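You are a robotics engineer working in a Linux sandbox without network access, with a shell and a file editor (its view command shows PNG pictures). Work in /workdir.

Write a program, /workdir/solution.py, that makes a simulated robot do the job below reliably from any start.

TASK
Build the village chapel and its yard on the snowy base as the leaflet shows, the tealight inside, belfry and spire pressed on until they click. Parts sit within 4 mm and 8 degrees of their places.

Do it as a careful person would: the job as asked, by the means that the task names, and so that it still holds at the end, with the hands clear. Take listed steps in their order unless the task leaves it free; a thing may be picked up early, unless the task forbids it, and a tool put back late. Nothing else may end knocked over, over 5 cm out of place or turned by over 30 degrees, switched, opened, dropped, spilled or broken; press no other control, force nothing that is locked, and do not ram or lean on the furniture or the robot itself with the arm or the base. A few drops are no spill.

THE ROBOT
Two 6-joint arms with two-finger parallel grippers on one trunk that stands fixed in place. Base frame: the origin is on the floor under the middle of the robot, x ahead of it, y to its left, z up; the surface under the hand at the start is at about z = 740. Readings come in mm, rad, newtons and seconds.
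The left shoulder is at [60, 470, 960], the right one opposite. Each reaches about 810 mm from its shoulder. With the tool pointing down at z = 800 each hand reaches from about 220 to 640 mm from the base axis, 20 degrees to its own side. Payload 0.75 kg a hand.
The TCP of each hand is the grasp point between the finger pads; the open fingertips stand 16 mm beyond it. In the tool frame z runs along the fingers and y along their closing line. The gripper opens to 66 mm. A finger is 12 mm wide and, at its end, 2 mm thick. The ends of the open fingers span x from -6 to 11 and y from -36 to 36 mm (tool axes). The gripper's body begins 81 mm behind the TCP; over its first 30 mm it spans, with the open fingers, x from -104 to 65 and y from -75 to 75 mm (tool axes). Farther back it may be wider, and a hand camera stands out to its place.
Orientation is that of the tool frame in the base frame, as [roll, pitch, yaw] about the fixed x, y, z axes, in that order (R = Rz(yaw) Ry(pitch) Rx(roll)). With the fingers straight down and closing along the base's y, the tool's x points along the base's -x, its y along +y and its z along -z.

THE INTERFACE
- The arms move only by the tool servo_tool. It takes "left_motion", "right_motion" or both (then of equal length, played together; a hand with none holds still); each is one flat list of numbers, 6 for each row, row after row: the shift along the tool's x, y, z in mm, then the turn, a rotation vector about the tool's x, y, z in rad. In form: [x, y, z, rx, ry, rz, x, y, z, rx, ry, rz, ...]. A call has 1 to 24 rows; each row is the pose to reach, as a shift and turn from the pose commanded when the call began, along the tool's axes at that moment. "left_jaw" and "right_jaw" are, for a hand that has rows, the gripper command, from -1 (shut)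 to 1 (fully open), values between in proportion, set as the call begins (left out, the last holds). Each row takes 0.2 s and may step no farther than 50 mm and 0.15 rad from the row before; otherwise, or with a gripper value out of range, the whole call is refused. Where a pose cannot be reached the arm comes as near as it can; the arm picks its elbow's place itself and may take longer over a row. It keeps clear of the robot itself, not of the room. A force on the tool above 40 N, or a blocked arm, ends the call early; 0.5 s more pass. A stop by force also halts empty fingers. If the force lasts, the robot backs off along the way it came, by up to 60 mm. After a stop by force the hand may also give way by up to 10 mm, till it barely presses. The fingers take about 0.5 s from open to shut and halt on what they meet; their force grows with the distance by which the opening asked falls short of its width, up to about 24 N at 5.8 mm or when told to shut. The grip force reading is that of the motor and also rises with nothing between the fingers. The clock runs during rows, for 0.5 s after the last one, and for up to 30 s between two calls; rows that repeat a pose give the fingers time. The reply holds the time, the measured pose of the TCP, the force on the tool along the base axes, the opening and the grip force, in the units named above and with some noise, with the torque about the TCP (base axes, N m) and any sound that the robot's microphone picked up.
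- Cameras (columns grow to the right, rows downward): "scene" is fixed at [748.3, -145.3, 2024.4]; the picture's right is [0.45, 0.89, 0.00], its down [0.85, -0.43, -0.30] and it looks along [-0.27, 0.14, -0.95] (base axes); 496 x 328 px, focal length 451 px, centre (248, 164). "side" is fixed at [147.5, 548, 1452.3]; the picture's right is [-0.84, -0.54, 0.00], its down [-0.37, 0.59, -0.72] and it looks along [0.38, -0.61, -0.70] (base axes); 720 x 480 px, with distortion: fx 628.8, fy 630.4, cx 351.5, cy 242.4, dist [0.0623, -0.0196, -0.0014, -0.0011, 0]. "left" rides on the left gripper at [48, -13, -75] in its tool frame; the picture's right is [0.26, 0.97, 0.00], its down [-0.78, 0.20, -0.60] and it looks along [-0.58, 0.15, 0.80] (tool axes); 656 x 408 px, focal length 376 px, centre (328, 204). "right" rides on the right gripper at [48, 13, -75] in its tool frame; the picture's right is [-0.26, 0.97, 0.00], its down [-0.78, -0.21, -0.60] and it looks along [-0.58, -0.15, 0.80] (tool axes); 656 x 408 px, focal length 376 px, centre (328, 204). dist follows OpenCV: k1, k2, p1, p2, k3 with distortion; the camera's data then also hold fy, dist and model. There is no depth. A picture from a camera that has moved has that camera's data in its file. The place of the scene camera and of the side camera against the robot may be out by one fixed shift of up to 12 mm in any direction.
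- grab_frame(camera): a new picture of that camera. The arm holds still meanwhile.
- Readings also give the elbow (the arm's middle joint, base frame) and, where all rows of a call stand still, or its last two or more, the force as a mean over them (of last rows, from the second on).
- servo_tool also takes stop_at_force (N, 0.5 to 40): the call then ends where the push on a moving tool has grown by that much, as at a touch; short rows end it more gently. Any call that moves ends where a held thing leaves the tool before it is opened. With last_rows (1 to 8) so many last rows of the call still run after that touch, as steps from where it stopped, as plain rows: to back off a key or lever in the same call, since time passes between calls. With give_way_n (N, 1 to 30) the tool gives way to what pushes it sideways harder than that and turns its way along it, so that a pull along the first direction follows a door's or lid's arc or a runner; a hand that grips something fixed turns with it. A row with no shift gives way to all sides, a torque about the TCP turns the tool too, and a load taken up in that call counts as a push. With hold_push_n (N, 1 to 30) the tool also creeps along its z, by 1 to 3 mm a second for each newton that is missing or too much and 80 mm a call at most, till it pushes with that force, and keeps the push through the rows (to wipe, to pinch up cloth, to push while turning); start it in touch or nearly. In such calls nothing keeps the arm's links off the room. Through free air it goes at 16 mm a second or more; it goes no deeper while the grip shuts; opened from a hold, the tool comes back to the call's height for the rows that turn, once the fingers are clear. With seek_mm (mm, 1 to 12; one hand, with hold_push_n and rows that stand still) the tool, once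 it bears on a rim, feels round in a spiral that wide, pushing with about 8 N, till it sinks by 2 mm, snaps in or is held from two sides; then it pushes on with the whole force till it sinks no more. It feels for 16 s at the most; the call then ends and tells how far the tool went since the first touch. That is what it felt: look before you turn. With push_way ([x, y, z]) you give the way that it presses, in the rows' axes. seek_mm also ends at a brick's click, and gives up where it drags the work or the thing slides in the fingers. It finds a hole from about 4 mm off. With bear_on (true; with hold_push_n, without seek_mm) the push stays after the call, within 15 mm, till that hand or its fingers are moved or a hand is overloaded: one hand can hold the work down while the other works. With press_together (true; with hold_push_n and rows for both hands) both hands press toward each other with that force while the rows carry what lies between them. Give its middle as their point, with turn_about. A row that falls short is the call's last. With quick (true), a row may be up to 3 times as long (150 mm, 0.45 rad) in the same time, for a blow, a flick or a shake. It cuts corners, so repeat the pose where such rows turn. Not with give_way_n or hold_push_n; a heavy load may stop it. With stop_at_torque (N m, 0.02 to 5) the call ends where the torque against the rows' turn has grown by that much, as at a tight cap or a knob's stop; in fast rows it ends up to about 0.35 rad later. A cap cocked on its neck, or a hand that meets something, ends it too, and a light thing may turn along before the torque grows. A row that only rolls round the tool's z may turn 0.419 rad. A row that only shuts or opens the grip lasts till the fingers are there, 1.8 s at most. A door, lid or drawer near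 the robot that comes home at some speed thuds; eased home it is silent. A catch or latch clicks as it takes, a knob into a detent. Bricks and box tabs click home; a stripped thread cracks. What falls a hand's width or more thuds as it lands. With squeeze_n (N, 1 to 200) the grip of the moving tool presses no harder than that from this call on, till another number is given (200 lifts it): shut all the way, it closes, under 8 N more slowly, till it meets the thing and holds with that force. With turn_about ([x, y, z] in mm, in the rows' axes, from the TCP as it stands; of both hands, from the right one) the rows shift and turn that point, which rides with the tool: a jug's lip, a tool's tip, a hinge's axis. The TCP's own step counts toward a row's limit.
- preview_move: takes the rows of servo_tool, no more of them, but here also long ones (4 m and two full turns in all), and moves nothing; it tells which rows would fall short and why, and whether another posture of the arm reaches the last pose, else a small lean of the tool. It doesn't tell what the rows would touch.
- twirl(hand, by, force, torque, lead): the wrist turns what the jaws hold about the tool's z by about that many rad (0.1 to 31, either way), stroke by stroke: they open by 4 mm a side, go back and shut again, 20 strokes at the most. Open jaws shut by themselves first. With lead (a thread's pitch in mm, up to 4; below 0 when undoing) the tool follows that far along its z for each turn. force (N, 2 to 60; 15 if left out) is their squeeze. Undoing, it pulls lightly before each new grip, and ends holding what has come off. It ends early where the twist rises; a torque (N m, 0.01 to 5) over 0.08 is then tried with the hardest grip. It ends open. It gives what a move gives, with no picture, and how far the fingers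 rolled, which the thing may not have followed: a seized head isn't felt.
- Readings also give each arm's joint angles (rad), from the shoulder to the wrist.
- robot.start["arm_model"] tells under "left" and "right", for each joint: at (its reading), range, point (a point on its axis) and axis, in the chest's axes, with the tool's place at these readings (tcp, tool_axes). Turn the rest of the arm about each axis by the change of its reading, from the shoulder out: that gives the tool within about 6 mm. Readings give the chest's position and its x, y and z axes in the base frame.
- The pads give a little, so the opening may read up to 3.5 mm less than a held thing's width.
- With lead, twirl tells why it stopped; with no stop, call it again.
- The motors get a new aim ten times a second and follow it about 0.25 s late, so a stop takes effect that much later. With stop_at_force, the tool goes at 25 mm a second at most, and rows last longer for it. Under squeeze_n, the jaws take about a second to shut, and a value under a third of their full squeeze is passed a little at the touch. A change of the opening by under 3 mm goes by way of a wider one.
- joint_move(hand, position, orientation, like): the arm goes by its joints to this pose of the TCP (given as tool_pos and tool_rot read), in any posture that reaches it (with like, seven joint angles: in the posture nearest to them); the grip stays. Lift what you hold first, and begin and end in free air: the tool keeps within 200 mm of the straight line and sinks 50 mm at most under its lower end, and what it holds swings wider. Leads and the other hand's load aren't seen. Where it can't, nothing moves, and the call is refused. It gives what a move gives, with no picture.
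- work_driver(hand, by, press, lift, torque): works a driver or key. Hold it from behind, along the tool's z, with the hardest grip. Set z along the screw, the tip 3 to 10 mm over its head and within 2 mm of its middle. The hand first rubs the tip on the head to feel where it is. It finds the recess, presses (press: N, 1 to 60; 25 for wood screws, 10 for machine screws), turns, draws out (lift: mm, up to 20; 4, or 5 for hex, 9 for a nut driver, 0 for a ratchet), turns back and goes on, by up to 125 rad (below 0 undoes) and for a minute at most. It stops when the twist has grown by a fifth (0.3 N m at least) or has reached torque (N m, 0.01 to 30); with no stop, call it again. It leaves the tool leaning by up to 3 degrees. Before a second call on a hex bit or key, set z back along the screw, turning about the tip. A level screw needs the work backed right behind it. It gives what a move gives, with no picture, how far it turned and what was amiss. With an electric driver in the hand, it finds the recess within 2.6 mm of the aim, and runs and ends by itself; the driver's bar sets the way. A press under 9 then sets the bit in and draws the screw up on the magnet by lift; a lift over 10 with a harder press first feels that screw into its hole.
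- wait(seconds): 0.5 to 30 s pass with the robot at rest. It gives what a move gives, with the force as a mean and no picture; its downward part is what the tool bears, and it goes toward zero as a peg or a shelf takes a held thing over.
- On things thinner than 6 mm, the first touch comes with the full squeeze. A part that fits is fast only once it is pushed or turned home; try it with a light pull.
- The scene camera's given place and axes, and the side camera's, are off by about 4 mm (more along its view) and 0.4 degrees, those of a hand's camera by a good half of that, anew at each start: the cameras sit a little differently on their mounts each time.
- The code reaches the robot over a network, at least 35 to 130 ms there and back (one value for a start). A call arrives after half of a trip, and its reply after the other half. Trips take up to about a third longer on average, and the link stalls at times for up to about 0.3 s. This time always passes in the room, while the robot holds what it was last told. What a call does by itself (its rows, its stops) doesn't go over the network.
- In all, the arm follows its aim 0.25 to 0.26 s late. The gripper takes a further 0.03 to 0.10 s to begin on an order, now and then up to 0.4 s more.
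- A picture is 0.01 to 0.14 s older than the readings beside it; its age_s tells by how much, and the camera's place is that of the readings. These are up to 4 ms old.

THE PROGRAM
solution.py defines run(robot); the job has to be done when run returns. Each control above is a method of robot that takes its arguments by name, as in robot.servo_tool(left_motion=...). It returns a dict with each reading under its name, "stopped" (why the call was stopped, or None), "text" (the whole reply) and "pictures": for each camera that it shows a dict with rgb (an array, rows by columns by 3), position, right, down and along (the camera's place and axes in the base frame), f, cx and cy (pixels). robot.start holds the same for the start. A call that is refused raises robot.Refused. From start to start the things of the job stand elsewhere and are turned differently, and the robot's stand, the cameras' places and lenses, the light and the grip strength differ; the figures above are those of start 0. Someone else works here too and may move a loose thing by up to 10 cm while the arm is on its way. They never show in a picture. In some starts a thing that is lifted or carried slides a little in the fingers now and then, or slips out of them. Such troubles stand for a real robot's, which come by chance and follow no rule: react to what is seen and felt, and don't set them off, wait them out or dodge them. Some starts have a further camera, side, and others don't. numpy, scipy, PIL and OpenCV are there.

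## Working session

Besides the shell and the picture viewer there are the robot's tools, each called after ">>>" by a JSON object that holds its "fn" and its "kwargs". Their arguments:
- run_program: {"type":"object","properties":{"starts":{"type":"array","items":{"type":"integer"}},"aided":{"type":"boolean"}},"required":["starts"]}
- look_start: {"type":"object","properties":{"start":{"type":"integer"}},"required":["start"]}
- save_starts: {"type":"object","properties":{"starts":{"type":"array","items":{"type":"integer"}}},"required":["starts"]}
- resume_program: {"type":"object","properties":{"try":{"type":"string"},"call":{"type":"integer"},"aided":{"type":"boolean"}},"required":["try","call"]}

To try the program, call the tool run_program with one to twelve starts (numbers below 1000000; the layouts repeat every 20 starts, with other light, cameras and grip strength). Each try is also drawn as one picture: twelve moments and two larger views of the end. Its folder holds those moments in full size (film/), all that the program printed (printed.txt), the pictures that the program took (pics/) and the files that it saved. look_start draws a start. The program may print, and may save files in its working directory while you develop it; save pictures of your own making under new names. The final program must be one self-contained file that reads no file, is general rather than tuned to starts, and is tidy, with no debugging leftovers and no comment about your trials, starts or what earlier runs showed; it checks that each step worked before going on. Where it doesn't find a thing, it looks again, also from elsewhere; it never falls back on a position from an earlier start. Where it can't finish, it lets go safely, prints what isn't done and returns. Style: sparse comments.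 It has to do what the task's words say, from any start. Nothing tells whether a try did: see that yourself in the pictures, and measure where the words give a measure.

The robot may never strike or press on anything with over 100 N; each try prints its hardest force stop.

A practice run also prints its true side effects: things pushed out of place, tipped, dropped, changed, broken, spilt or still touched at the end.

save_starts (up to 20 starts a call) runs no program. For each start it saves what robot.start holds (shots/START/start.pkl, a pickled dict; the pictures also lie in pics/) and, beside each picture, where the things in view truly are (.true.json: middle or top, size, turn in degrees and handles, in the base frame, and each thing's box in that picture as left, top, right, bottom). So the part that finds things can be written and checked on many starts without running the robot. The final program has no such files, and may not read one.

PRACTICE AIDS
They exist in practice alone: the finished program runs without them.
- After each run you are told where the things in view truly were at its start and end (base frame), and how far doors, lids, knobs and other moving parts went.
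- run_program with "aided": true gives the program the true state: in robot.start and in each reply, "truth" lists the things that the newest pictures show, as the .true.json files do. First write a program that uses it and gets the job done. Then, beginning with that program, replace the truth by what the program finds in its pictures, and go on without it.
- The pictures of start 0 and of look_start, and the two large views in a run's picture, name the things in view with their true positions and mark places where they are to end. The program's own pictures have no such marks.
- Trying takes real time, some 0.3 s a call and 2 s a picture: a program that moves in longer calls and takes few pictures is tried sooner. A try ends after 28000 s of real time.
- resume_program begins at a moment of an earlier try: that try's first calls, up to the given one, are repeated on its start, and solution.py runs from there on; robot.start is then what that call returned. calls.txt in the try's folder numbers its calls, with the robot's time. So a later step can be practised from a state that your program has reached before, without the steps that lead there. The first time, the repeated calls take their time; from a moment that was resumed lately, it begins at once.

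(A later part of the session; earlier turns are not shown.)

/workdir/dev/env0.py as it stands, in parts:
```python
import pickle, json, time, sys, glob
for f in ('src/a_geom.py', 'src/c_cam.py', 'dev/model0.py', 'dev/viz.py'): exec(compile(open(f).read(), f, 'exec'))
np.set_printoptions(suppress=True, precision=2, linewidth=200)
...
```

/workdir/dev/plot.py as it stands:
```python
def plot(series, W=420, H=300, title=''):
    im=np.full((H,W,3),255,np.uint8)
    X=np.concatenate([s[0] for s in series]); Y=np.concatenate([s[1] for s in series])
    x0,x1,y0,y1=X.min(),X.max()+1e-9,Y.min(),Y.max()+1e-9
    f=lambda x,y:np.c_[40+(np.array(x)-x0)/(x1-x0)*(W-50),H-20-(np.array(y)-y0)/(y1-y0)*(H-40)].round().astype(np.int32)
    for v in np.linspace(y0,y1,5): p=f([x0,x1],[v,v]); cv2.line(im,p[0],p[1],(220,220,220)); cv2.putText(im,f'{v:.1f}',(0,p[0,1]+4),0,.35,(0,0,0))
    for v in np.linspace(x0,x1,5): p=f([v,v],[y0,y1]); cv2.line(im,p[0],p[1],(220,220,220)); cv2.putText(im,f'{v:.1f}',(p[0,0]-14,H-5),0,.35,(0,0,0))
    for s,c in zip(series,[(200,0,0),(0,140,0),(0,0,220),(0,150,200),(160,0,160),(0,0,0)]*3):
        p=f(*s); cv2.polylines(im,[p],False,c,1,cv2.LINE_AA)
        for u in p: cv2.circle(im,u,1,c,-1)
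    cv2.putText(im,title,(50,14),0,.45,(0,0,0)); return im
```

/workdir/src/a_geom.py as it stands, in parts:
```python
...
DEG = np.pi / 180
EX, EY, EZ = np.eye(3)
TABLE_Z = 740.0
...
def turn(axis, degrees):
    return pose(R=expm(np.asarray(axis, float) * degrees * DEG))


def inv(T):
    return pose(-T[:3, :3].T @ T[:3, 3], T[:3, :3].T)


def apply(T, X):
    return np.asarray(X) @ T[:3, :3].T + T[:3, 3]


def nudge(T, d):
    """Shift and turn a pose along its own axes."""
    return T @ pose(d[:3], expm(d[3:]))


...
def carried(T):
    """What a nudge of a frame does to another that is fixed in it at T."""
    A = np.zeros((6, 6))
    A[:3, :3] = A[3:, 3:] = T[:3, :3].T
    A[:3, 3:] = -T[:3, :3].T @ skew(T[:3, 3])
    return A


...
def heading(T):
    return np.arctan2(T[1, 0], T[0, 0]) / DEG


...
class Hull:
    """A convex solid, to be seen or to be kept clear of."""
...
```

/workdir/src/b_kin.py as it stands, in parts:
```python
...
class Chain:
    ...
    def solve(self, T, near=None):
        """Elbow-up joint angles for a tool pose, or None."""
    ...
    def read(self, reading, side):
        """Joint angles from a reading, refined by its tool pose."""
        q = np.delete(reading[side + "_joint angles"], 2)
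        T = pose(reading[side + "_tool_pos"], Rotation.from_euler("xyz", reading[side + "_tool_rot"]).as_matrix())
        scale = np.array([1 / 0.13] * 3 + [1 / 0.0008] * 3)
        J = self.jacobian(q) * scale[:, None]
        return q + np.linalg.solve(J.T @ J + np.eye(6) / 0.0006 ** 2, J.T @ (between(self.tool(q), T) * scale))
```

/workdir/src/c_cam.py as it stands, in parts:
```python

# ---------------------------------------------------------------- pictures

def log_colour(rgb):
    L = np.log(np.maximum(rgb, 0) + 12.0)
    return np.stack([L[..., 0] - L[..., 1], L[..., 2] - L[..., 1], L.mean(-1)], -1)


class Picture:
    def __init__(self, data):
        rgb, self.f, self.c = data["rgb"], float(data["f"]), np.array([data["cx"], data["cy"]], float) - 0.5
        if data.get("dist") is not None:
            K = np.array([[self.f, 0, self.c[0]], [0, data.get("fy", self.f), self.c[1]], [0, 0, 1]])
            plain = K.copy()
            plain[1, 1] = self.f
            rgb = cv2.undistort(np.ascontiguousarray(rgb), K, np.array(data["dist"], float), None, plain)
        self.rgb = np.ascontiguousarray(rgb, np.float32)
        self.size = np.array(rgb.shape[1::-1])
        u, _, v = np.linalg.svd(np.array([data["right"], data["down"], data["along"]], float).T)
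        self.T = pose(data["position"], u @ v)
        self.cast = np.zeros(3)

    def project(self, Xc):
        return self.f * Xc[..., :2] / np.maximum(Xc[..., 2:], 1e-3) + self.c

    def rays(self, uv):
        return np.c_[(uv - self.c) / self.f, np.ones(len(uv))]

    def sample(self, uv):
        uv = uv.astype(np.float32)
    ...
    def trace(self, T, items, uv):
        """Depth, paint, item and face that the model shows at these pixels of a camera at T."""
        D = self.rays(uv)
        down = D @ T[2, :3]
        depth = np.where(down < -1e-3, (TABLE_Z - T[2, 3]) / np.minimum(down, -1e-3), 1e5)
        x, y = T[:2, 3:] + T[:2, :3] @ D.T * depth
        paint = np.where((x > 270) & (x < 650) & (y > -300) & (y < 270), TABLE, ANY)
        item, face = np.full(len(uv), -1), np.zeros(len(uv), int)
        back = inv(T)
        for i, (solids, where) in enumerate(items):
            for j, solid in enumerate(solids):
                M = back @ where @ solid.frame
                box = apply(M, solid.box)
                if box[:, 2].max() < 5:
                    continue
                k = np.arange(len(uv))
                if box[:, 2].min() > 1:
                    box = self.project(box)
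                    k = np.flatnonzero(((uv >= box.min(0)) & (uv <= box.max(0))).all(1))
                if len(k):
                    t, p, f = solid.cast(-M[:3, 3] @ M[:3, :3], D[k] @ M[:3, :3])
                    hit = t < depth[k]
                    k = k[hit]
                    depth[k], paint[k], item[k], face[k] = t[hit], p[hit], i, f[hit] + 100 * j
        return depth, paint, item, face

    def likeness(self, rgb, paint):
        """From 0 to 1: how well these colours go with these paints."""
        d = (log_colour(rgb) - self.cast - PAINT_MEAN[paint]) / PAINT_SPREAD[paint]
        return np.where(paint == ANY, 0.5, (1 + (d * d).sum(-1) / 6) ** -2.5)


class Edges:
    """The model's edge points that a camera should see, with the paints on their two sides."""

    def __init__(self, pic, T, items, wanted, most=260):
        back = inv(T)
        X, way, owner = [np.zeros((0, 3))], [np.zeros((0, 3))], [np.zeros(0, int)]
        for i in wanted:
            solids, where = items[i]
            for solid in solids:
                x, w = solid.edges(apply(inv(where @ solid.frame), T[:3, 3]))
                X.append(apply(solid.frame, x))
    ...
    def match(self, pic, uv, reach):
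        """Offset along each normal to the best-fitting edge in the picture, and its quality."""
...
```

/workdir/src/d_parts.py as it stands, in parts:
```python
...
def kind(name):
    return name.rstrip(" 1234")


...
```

```bash
cd /workdir; python - <<'E'
s=open('src/c_cam.py').read()
head='''

# ---------------------------------------------------------------- pictures

PAINTS = [  # usual colour, and the spread of its red/green, blue/green and brightness, in logarithms
    ((128, 128, 128), (1, 1, 1)),
    ((30, 30, 30), (0.1, 0.1, 0.5)),
    ((120, 70, 62), (0.13, 0.08, 0.4)),
    ((195, 195, 182), (0.06, 0.07, 0.25)),
    ((55, 55, 50), (0.08, 0.1, 0.55)),
    ((125, 115, 95), (0.06, 0.08, 0.3)),
    ((185, 135, 75), (0.1, 0.15, 0.45)),
    ((52, 52, 85), (0.1, 0.16, 0.45)),
    ((165, 120, 35), (0.12, 0.3, 0.45)),
    ((170, 165, 155), (0.07, 0.08, 0.35)),
    ((140, 35, 30), (0.22, 0.12, 0.4)),
    ((35, 33, 30), (0.1, 0.1, 0.5)),
    ((40, 60, 42), (0.15, 0.15, 0.5)),
    ((125, 100, 50), (0.12, 0.2, 0.5)),
    ((110, 110, 102), (0.07, 0.08, 0.4)),
    ((120, 105, 92), (0.12, 0.1, 0.5)),
    ((175, 168, 150), (0.07, 0.08, 0.35)),
    ((42, 40, 37), (0.09, 0.09, 0.45))]
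(ANY, HIDDEN, TABLE, SNOW, HOLE, STONE, WOOD, BLUE, GOLD, WHITE, RED, BLACK, GREEN, TINSEL, SHADE, WAX, PAPER,
 FINGER) = range(len(PAINTS))


'''
s=head+s[s.index('def log_colour'):]
s=s.replace('''class Picture:''','''PAINT_MEAN = log_colour(np.array([rgb for rgb, _ in PAINTS], float))
PAINT_SPREAD = np.array([spread for _, spread in PAINTS])


class Picture:''')
s=s.replace("        self.cast = np.zeros(3)\n","        self.cast, self.maps = np.zeros(3), {}\n")
s=s.replace("(x > 270) & (x < 650) & (y > -300) & (y < 270)","(x > 250) & (x < 800) & (y > -320) & (y < 275)")
s=s.replace('''

class Edges:''','''
    def paint_map(self, paint):
        if paint not in self.maps:
            like = self.likeness(cv2.GaussianBlur(self.rgb, (0, 0), 1.0), np.array(paint)) ** 0.5
            self.maps[paint] = np.pad(like.astype(np.float32)[1:-1, 1:-1], 1)
        return self.maps[paint]


class Edges:''')
s+='''
    def agreement(self, pic, Xc, ways, grid, gap=2.2):
        """How well the paints change across the edges, for each shift of the points by grid times ways."""
        k = np.flatnonzero(~self.crease)
        k = k[np.linspace(0, len(k) - 1, min(len(k), 130)).astype(int)]
        score, grid = np.zeros(len(grid), np.float32), grid.astype(np.float32)
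        for i in k:
            uv = pic.project(grid @ ways[i].T.astype(np.float32) + Xc[i].astype(np.float32))
            (x0, y0), (x1, y1) = (np.clip(uv + 0.5 + s * gap * self.n[i], 0, pic.size - 1).astype(int).T for s in (-1, 1))
            a, b = (pic.paint_map(p) for p in self.paint[:, i])
            score += np.maximum(a[y0, x0] * b[y1, x1] - b[y0, x0] * a[y1, x1], 0)
        return score / max(len(k), 1)
'''
open('src/c_cam.py','w').write(s)
E
cat > src/e_world.py <<'E'


# ---------------------------------------------------------------- where things are

def spread(x, y, z, rx, ry, rz):
    """Standard deviations of a pose, from mm and degrees."""
    return np.array([x, y, z, rx * DEG, ry * DEG, rz * DEG])


def lattice(*axes):
    return np.stack(np.meshgrid(*axes, indexing="ij"), -1).reshape(-1, len(axes))


class Frame:
    """A body or camera, posed against a parent, with six entries in the common estimate."""

    def __init__(self, world, name, parent=None, T=None, sd=np.zeros(6)):
        self.world, self.name, self.kind = world, name, kind(name)
        self.solids, hulls = SHAPES.get(self.kind, ([], []))
        self.hulls = [Hull(points) for points in hulls]
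        self.cols = world.allot(self, 6)
        self.put(parent, T, sd)

    def put(self, parent, T, sd):
        self.parent, self.T = parent, T
        self.world.P[self.cols] = self.world.P[:, self.cols] = 0
        self.loosen(sd)

    def loosen(self, sd, about=np.eye(4)):
        """Allow for an unseen shift and turn about a frame that is given in this one."""
        A = carried(inv(about)) * sd
        self.world.P[self.cols, self.cols] += A @ A.T

    def attach(self, parent):
        """Change the parent, and keep the pose and what is known of it."""
        T, J = self.pose(), self.jacobian()
        if parent is not None:
            T = inv(parent.pose()) @ T
            J = J - carried(T) @ parent.jacobian()
        A = np.eye(len(self.world.P))
        A[self.cols] = J
        self.world.P = A @ self.world.P @ A.T
        self.parent, self.T = parent, T

    def known(self):
        return self.T is not None and (self.parent is None or self.parent.known())

    def pose(self):
        return self.T if self.parent is None else self.parent.pose() @ self.T

    def jacobian(self):
        J = np.zeros((6, len(self.world.P))) if self.parent is None else carried(self.T) @ self.parent.jacobian()
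        J[:, self.cols] += np.eye(6)
        return J

    def state(self):
        return self.T

    def correct(self, state, d):
        self.T = None if state is None else nudge(state, d)


class Finger:
    def __init__(self, arm, sign):
        self.arm, self.sign, self.solids = arm, sign, FINGERS[sign < 0]

    def offset(self):
        return pose((0, self.sign * self.arm.gap / 2, 0))

    def pose(self):
        return self.arm.pose() @ self.offset()

    def jacobian(self):
        return carried(self.offset()) @ self.arm.jacobian()


class View:
    """The edges of some bodies in one picture, as functions of a whitened change u of the estimate."""

    def __init__(self, world, pic, camera, bodies):
        self.world, self.pic, self.bodies, self.frames = world, pic, bodies, [camera] + bodies
        A = np.vstack([f.jacobian() for f in self.frames])
        self.misfit = np.r_[spread(*[0.03] * 3, *[0.01] * 3), np.tile(spread(*[0.1] * 3, *[0.12] * 3), len(bodies))] ** 2
        self.L = np.linalg.cholesky(A @ world.P @ A.T + np.diag(self.misfit))
        self.white = np.linalg.inv(self.L).T
        self.gain = world.P @ A.T @ self.white
        self.before = [f.state() for f in world.frames]
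        self.u = np.zeros(len(A))
        self.poses = [f.pose() for f in self.frames]

    def move(self, u):
        self.u = u
        self.world.correct(self.gain @ u, self.before)
        extra = (self.misfit * (self.white @ u)).reshape(-1, 6)
        self.poses = [nudge(f.pose(), d) for f, d in zip(self.frames, extra)]

    def edges(self, most=220):
        items = [(b.solids, T) for b, T in zip(self.bodies, self.poses[1:])] + self.world.scenery(self.bodies)
        return Edges(self.pic, self.poses[0], items, range(len(self.bodies)), most)

    def points(self, E):
        """The edge points in the camera's frame, and how they move with u."""
        Xc, ways = np.zeros((len(E.X), 3)), np.zeros((len(E.X), 3, len(self.u)))
        for i, T in enumerate(self.poses[1:]):
            k, M, L = E.owner == i, inv(self.poses[0]) @ T, self.L[6 * i + 6:6 * i + 12]
            Xc[k] = apply(M, E.X[k])
            ways[k] = M[:3, :3] @ (L[:3] + np.cross(L[3:].T, E.X[k, None]).transpose(0, 2, 1))
        return Xc, ways - self.L[:3] - np.cross(self.L[3:6].T, Xc[:, None]).transpose(0, 2, 1)

    def pixels(self, E):
        Xc, ways = self.points(E)
        G = self.pic.f / Xc[:, 2:, None] * (ways[:, :2] - Xc[:, :2, None] / Xc[:, 2:, None] * ways[:, 2:])
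        return self.pic.project(Xc), G

    def weights(self, E):
        return np.where(E.crease, 0.3, 1) * np.where(np.isin(E.paint, (GREEN, TINSEL)).any(0), 0.3, 1)

    def lock(self):
        """Search the picture along the estimate's least certain modes; gives the doubt left, in pixels."""
        E = self.edges(120)
        if (~E.crease).sum() < 12:
            return None
        G = self.pixels(E)[1]
        _, size, modes = np.linalg.svd(G.reshape(-1, len(self.u)) / np.sqrt(len(G)), full_matrices=False)
        n = min(3, (size > 1.3).sum())
        if n == 0:
            return size[0]
        step = max(2.0, (np.prod(5.6 * size[:n]) / 50000) ** (1 / n))
        grid = lattice(*[np.arange(-int(2.8 * s / step + 0.5), 2.8 * s / step + 0.5) * step / s for s in size[:n]])
        Xc, ways = self.points(E)
        score = E.agreement(self.pic, Xc, ways @ modes[:n].T, grid) * np.exp(-0.015 * (grid ** 2).sum(1))
        self.move(grid[score.argmax()] @ modes[:n])
        return max(step / 2, size[n])

    def fit(self):
        """Bring the model's edges onto the picture's; gives the share of them that were met."""
        doubt = self.lock()
        if doubt is None:
            return None
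        reach = np.clip(2.5 * doubt + 1, 2.5, 10)
        while True:
            E = self.edges()
            if (~E.crease).sum() < 12:
                return None
            d, quality = E.match(self.pic, E.uv, reach)
            goal = (E.uv * E.n).sum(1) + d
            for _ in range(4):
                uv, G = self.pixels(E)
                r, J = goal - (uv * E.n).sum(1), np.einsum("ni,nij->nj", E.n, G)
                w = quality * (quality > 0.1) * self.weights(E) / (1 + (r / (0.35 * reach)) ** 2) ** 2
                self.H = J.T * w @ J + np.eye(len(self.u))
                self.move(self.u + np.linalg.solve(self.H, J.T * w @ r - self.u))
            if reach <= 2:
                self.met = (quality > 0.12) & (abs(r) < np.where(self.weights(E) < 1, 1.6, 1.0))
                self.E = E
                return self.met[~E.crease].mean()
            reach = max(2, reach * 0.55)

    def accept(self):
        self.world.P -= self.gain @ (np.eye(len(self.u)) - np.linalg.inv(self.H)) @ self.gain.T

    def reject(self):
        self.move(0 * self.u)


class World:
    """One Kalman estimate of the arms' errors, the cameras' mounts and all the bodies."""

    def __init__(self):
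        self.P, self.frames, self.arms, self.bodies = np.zeros((0, 0)), [], {}, {}
        for name in ["base", "rack", "strip", "leaflet", "roof", "tealight", "belfry", "spire"] + RACKED + LINED_UP:
            self.bodies[name] = Frame(self, name)
        for i, name in enumerate(RACKED):
            self[name].put(self["rack"], pose((0, 39 * i - 136.5, -10.3)), spread(0.3, 0.3, 0.1, 0.4, 0.1, 0.2))
        for i, name in enumerate(LINED_UP):
            self[name].put(self["strip"], pose((60 * i - 120, 0, -10.3)), spread(0.3, 0.3, 0.1, 0.7, 0.7, 0))

    def __getitem__(self, name):
        return self.bodies[name]

    def allot(self, frame, n):
        self.frames.append(frame)
        self.P = np.pad(self.P, (0, n))
        return slice(len(self.P) - n, len(self.P))

    def correct(self, dx, states=None):
        for frame, state in zip(self.frames, states or [f.state() for f in self.frames]):
            frame.correct(state, dx[frame.cols])

    def measure(self, J, error, sd):
        """Take in that J times the change of the estimate is error."""
        K = self.P @ J.T @ np.linalg.inv(J @ self.P @ J.T + np.diag(np.square(sd)))
        self.P -= K @ J @ self.P
        self.P = (self.P + self.P.T) / 2
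        self.correct(K @ error)

    def present(self):
        return [b for b in self.bodies.values() if b.known()]

    def carried_by(self, parent):
        return [b for b in self.present() if b.parent is parent]

    def scenery(self, but=()):
        shown = self.present() + [f for arm in self.arms.values() for f in arm.fingers]
        return [(b.solids, b.pose()) for b in shown if b not in but] + [x for arm in self.arms.values() for x in arm.limbs()]

    def register(self, pic, camera, bodies, enough=0.5):
        """Fit bodies to a picture: True if they are seen, False if they aren't, None if out of view."""
        view = View(self, pic, camera, bodies)
        share = view.fit()
        if share is None or share < enough:
            view.reject()
            return None if share is None else False
        view.accept()
        return True

    def scan(self, pic, camera, body, box, yaws=(0,), step=2.0):
        """The best place for a body, with what it carries, that stands on the table inside a box; and its score."""
        group, kept = [body] + self.carried_by(body), body.T
        body.T = np.eye(4)
        group += [b for b in self.carried_by(body) if b not in group]
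        local = [b.pose() for b in group]
        body.T = kept
        T, others = camera.pose(), self.scenery(group)
        height = TABLE_Z - min(0, body.solids[-1].box[:, 2].min()) * (body.kind in ("base", "rack", "strip"))
        tile = 0.3 * (T[2, 3] - TABLE_Z)
        mids = [np.linspace(lo, hi, 2 * int((hi - lo) / tile) + 3)[1::2] for lo, hi in box]
        grid = lattice(*[np.arange(lo - m[0], m[0] - lo, step * tile / 0.3 / pic.f) for (lo, _), m in zip(box, mids)])
        best = (0, None)
        for x, y, yaw in lattice(*mids, yaws):
            where = pose((x, y, height)) @ turn(EZ, yaw)
            poses = np.array([where @ M for M in local])
            E = Edges(pic, T, [(b.solids, M) for b, M in zip(group, poses)], range(len(group)), 150)
            if (~E.crease).sum() >= 12:
                M = (inv(T) @ poses)[E.owner]
                Xc = np.einsum("nij,nj->ni", M[:, :3, :3], E.X) + M[:, :3, 3]
                score = E.agreement(pic, Xc, np.tile(T[:2, :3].T, (len(Xc), 1, 1)), grid)
                if score.max() > best[0]:
                    best = (score.max(), pose((*grid[score.argmax()], 0)) @ where)
        return best
E
cat > dev/env.py <<'E'
import pickle, json, time, sys, glob
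for f in sorted(glob.glob('src/*.py')): exec(compile(open(f).read(), f, 'exec'))
exec(open('dev/plot.py').read()); exec(open('dev/show.py').read())
np.set_printoptions(suppress=True, precision=2, linewidth=200)
def truth(s): return json.load(open(f'shots/{s % 20}/pics/000_scene.true.json'))['things']
def tpose(t, z): return pose((*t['centre'][:2], z)) @ turn(EZ, t['yaw'])
def start(s): return pickle.load(open(f'shots/{s}/start.pkl', 'rb'))
E
cat > dev/show.py <<'E'
def tile(ims, cols):
    H = max(i.shape[0] for i in ims); W = max(i.shape[1] for i in ims)
    ims = [cv2.copyMakeBorder(i, 0, H - i.shape[0], 0, W - i.shape[1], 0) for i in ims]
    while len(ims) % cols: ims.append(np.zeros_like(ims[0]))
    return np.vstack([np.hstack(ims[i:i + cols]) for i in range(0, len(ims), cols)])
def shown(world, pic, camera, bodies, s=1, text=''):
    im = cv2.resize((255 * (pic.rgb / 255) ** 0.8).astype(np.uint8)[:, :, ::-1], None, fx=s, fy=s, interpolation=cv2.INTER_CUBIC)
    E = Edges(pic, camera.pose(), [(b.solids, b.pose()) for b in bodies] + world.scenery(bodies), range(len(bodies)), 400)
    d, q = E.match(pic, E.uv, 2.5)
    for u, dd, qq in zip(E.uv, d, q):
        c = (0, 255, 0) if qq > 0.12 and abs(dd) < 1 else (0, 255, 255) if qq > 0.12 else (255, 0, 255)
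        cv2.circle(im, tuple(np.round(((u + .5) * s - .5) * 8).astype(int)), 5, c, -1, cv2.LINE_AA, 3)
    cv2.putText(im, text, (4, im.shape[0] - 6), 0, .45, (0, 255, 255))
    return im
E
cat > /tmp/a.py <<'E'
exec(open('dev/env.py').read())
ims=[]
for s in range(20):
    w=World(); pic=Picture(start(s)['pictures']['scene']); cam=Frame(w,'scene',None,pic.T,spread(5,5,7,.4,.4,.4)); tr=truth(s)
    t=time.time(); o=[]
    ref=dict(base=tr[0]['centre'][:2]+[tr[0]['yaw']],rack=list((np.array(tr[7]['centre'])+tr[3]['centre'])[:2]/2)+[tr[7]['yaw']],strip=tr[13]['centre'][:2]+[tr[13]['yaw']],roof=tr[6]['centre'][:2]+[tr[6]['yaw']],leaflet=[680,30,-90])
    for n,box,yaws in (('base',((380,620),(-150,120)),np.arange(-114,-65,4)),('rack',((360,560),(90,290)),np.arange(-110,-69,4)),('strip',((240,450),(-160,80)),np.arange(-118,-61,4)),('roof',((380,680),(-320,-120)),np.arange(-120,-59,7.5)),('leaflet',((630,780),(-150,200)),np.arange(-110,-69,4))):
        sc,T=w.scan(pic,cam,w[n],box,yaws,1.5)
        w[n].put(None,T,spread(6,6,0,0,0,3)); v=View(w,pic,cam,[w[n]]); sh=v.fit(); v.accept(); T=w[n].T
        o.append(f'{n} {sc:.2f} {sh:.2f} '+str((np.r_[T[:2,3],heading(T)]-ref[n]).round().astype(int)))
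    print(s,*o,round(time.time()-t,1))
    if s in (2,3,9,11,13,17): ims.append(shown(w,pic,cam,w.present(),1.3))
cv2.imwrite('view/p.png',tile(ims,2))
E
python /tmp/a.py
```

```text
0 base 0.50 1.00 [ 5  9 -1] rack 0.17 0.80 [ 3 11  0] strip 0.25 0.73 [2 9 1] roof 0.31 0.92 [2 9 0] leaflet 0.51 0.99 [-3 -5 -3] 2.0
1 base 0.51 1.00 [-6  4 -1] rack 0.23 0.97 [-6  5 -1] strip 0.29 0.99 [-8  6  0] roof 0.46 0.95 [-7  6  0] leaflet 0.52 1.00 [-20  -9   0] 1.7
2 base 0.33 0.72 [-9 -3  0] rack 0.25 0.80 [-6  0  0] strip 0.33 0.90 [-8 -4  0] roof 0.60 0.97 [-11  -6   0] leaflet 0.32 0.86 [ 7  1 -5] 1.8
3 base 0.42 0.83 [-12   0   0] rack 0.27 0.79 [-8  0  0] strip 0.36 1.00 [-12  -2   0] roof 0.54 0.99 [-15  -3  -1] leaflet 0.42 1.00 [ 13 -66  -4] 1.9
4 base 0.39 0.76 [ 4 -2  0] rack 0.23 0.69 [ 6 -1  0] strip 0.27 0.74 [ 5 -4  0] roof 0.57 0.97 [ 3 -3  0] leaflet 0.43 0.94 [24 17 -7] 2.2
5 base 0.47 0.94 [ 2 -2  0] rack 0.22 1.00 [ 5 -3  0] strip 0.28 0.73 [ 4 -2  0] roof 0.36 0.63 [ 1 -1  0] leaflet 0.48 1.00 [17 27 -8] 1.7
6 base 0.41 0.91 [-5 -9  0] rack 0.20 0.75 [-3 -7 -1] strip 0.34 0.87 [-5 -9  0] roof 0.60 0.99 [ -7 -10  -1] leaflet 0.57 0.95 [ 2 -3 -5] 2.0
7 base 0.48 1.00 [-2 -3  1] rack 0.24 0.97 [-4 -1  0] strip 0.27 0.97 [-3 -3  0] roof 0.46 0.96 [-3 -2  0] leaflet 0.49 1.00 [  7 -16  -7] 1.5
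8 base 0.39 0.71 [ 5 -8 -1] rack 0.25 0.91 [ 9 -6  0] strip 0.30 0.94 [ 5 -6  0] roof 0.53 0.97 [ 3 -7  0] leaflet 0.47 1.00 [ 16 -18   7] 1.8
9 base 0.40 0.82 [10 -6  0] rack 0.21 0.69 [13 -5  0] strip 0.33 1.00 [ 9 -6  0] roof 0.50 0.92 [ 8 -7 -1] leaflet 0.53 1.00 [22 -6 -7] 2.1
10 base 0.33 0.87 [-4 10  0] rack 0.22 0.59 [-3 10  1] strip 0.29 0.75 [-3  9  0] roof 0.53 0.97 [-4  9  0] leaflet 0.43 1.00 [  0 -22  -1] 2.4
11 base 0.53 1.00 [ 2 -5  0] rack 0.19 0.94 [ 1 -4  0] strip 0.26 0.93 [ 1 -5  0] roof 0.41 0.95 [ 2 -4  0] leaflet 0.60 1.00 [ 19 -68   9] 1.6
12 base 0.40 0.85 [-3  2  0] rack 0.23 0.89 [0 4 0] strip 0.32 0.97 [0 2 1] roof 0.55 0.97 [-3  3  0] leaflet 0.40 0.91 [ 33 -21 -10] 1.8
13 base 0.52 1.00 [ 3 -6  1] rack 0.16 0.79 [ 3 -3  1] strip 0.23 0.90 [ 3 -6  0] roof 0.42 0.97 [ 4 -4  0] leaflet 0.48 1.00 [ -28 -131   -1] 1.6
14 base 0.46 1.00 [-2  6  1] rack 0.18 0.85 [-5  8  1] strip 0.25 0.81 [-4  5  1] roof 0.45 0.95 [-2  7  0] leaflet 0.45 1.00 [ 2 20 -4] 1.7
15 base 0.28 0.76 [2 4 0] rack 0.29 0.70 [3 6 0] strip 0.38 0.81 [2 5 0] roof 0.62 0.97 [0 3 0] leaflet 0.46 0.65 [ 28 -48 -12] 2.4
16 base 0.41 1.00 [1 4 0] rack 0.13 0.81 [1 6 0] strip 0.25 0.80 [1 2 2] roof 0.30 0.96 [2 4 0] leaflet 0.47 1.00 [  7 -44  -1] 1.7
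17 base 0.37 1.00 [-9  2  0] rack 0.21 1.00 [-10   2   0] strip 0.35 0.65 [-12   2   2] roof 0.39 0.96 [-9  3  0] leaflet 0.35 0.73 [ 15 -14   4] 2.2
18 base 0.46 1.00 [ -5 -13   0] rack 0.18 0.99 [ -7 -12   1] strip 0.24 0.69 [ -5 -14   1] roof 0.37 0.91 [ -2 -12   0] leaflet 0.62 1.00 [ 23 -14   5] 1.8
19 base 0.35 0.70 [-7  0  0] rack 0.25 0.66 [-4  1  1] strip 0.42 0.98 [-7  1 -1] roof 0.46 0.89 [-9 -1  0] leaflet 0.43 0.89 [16 17 -3] 2.4
```

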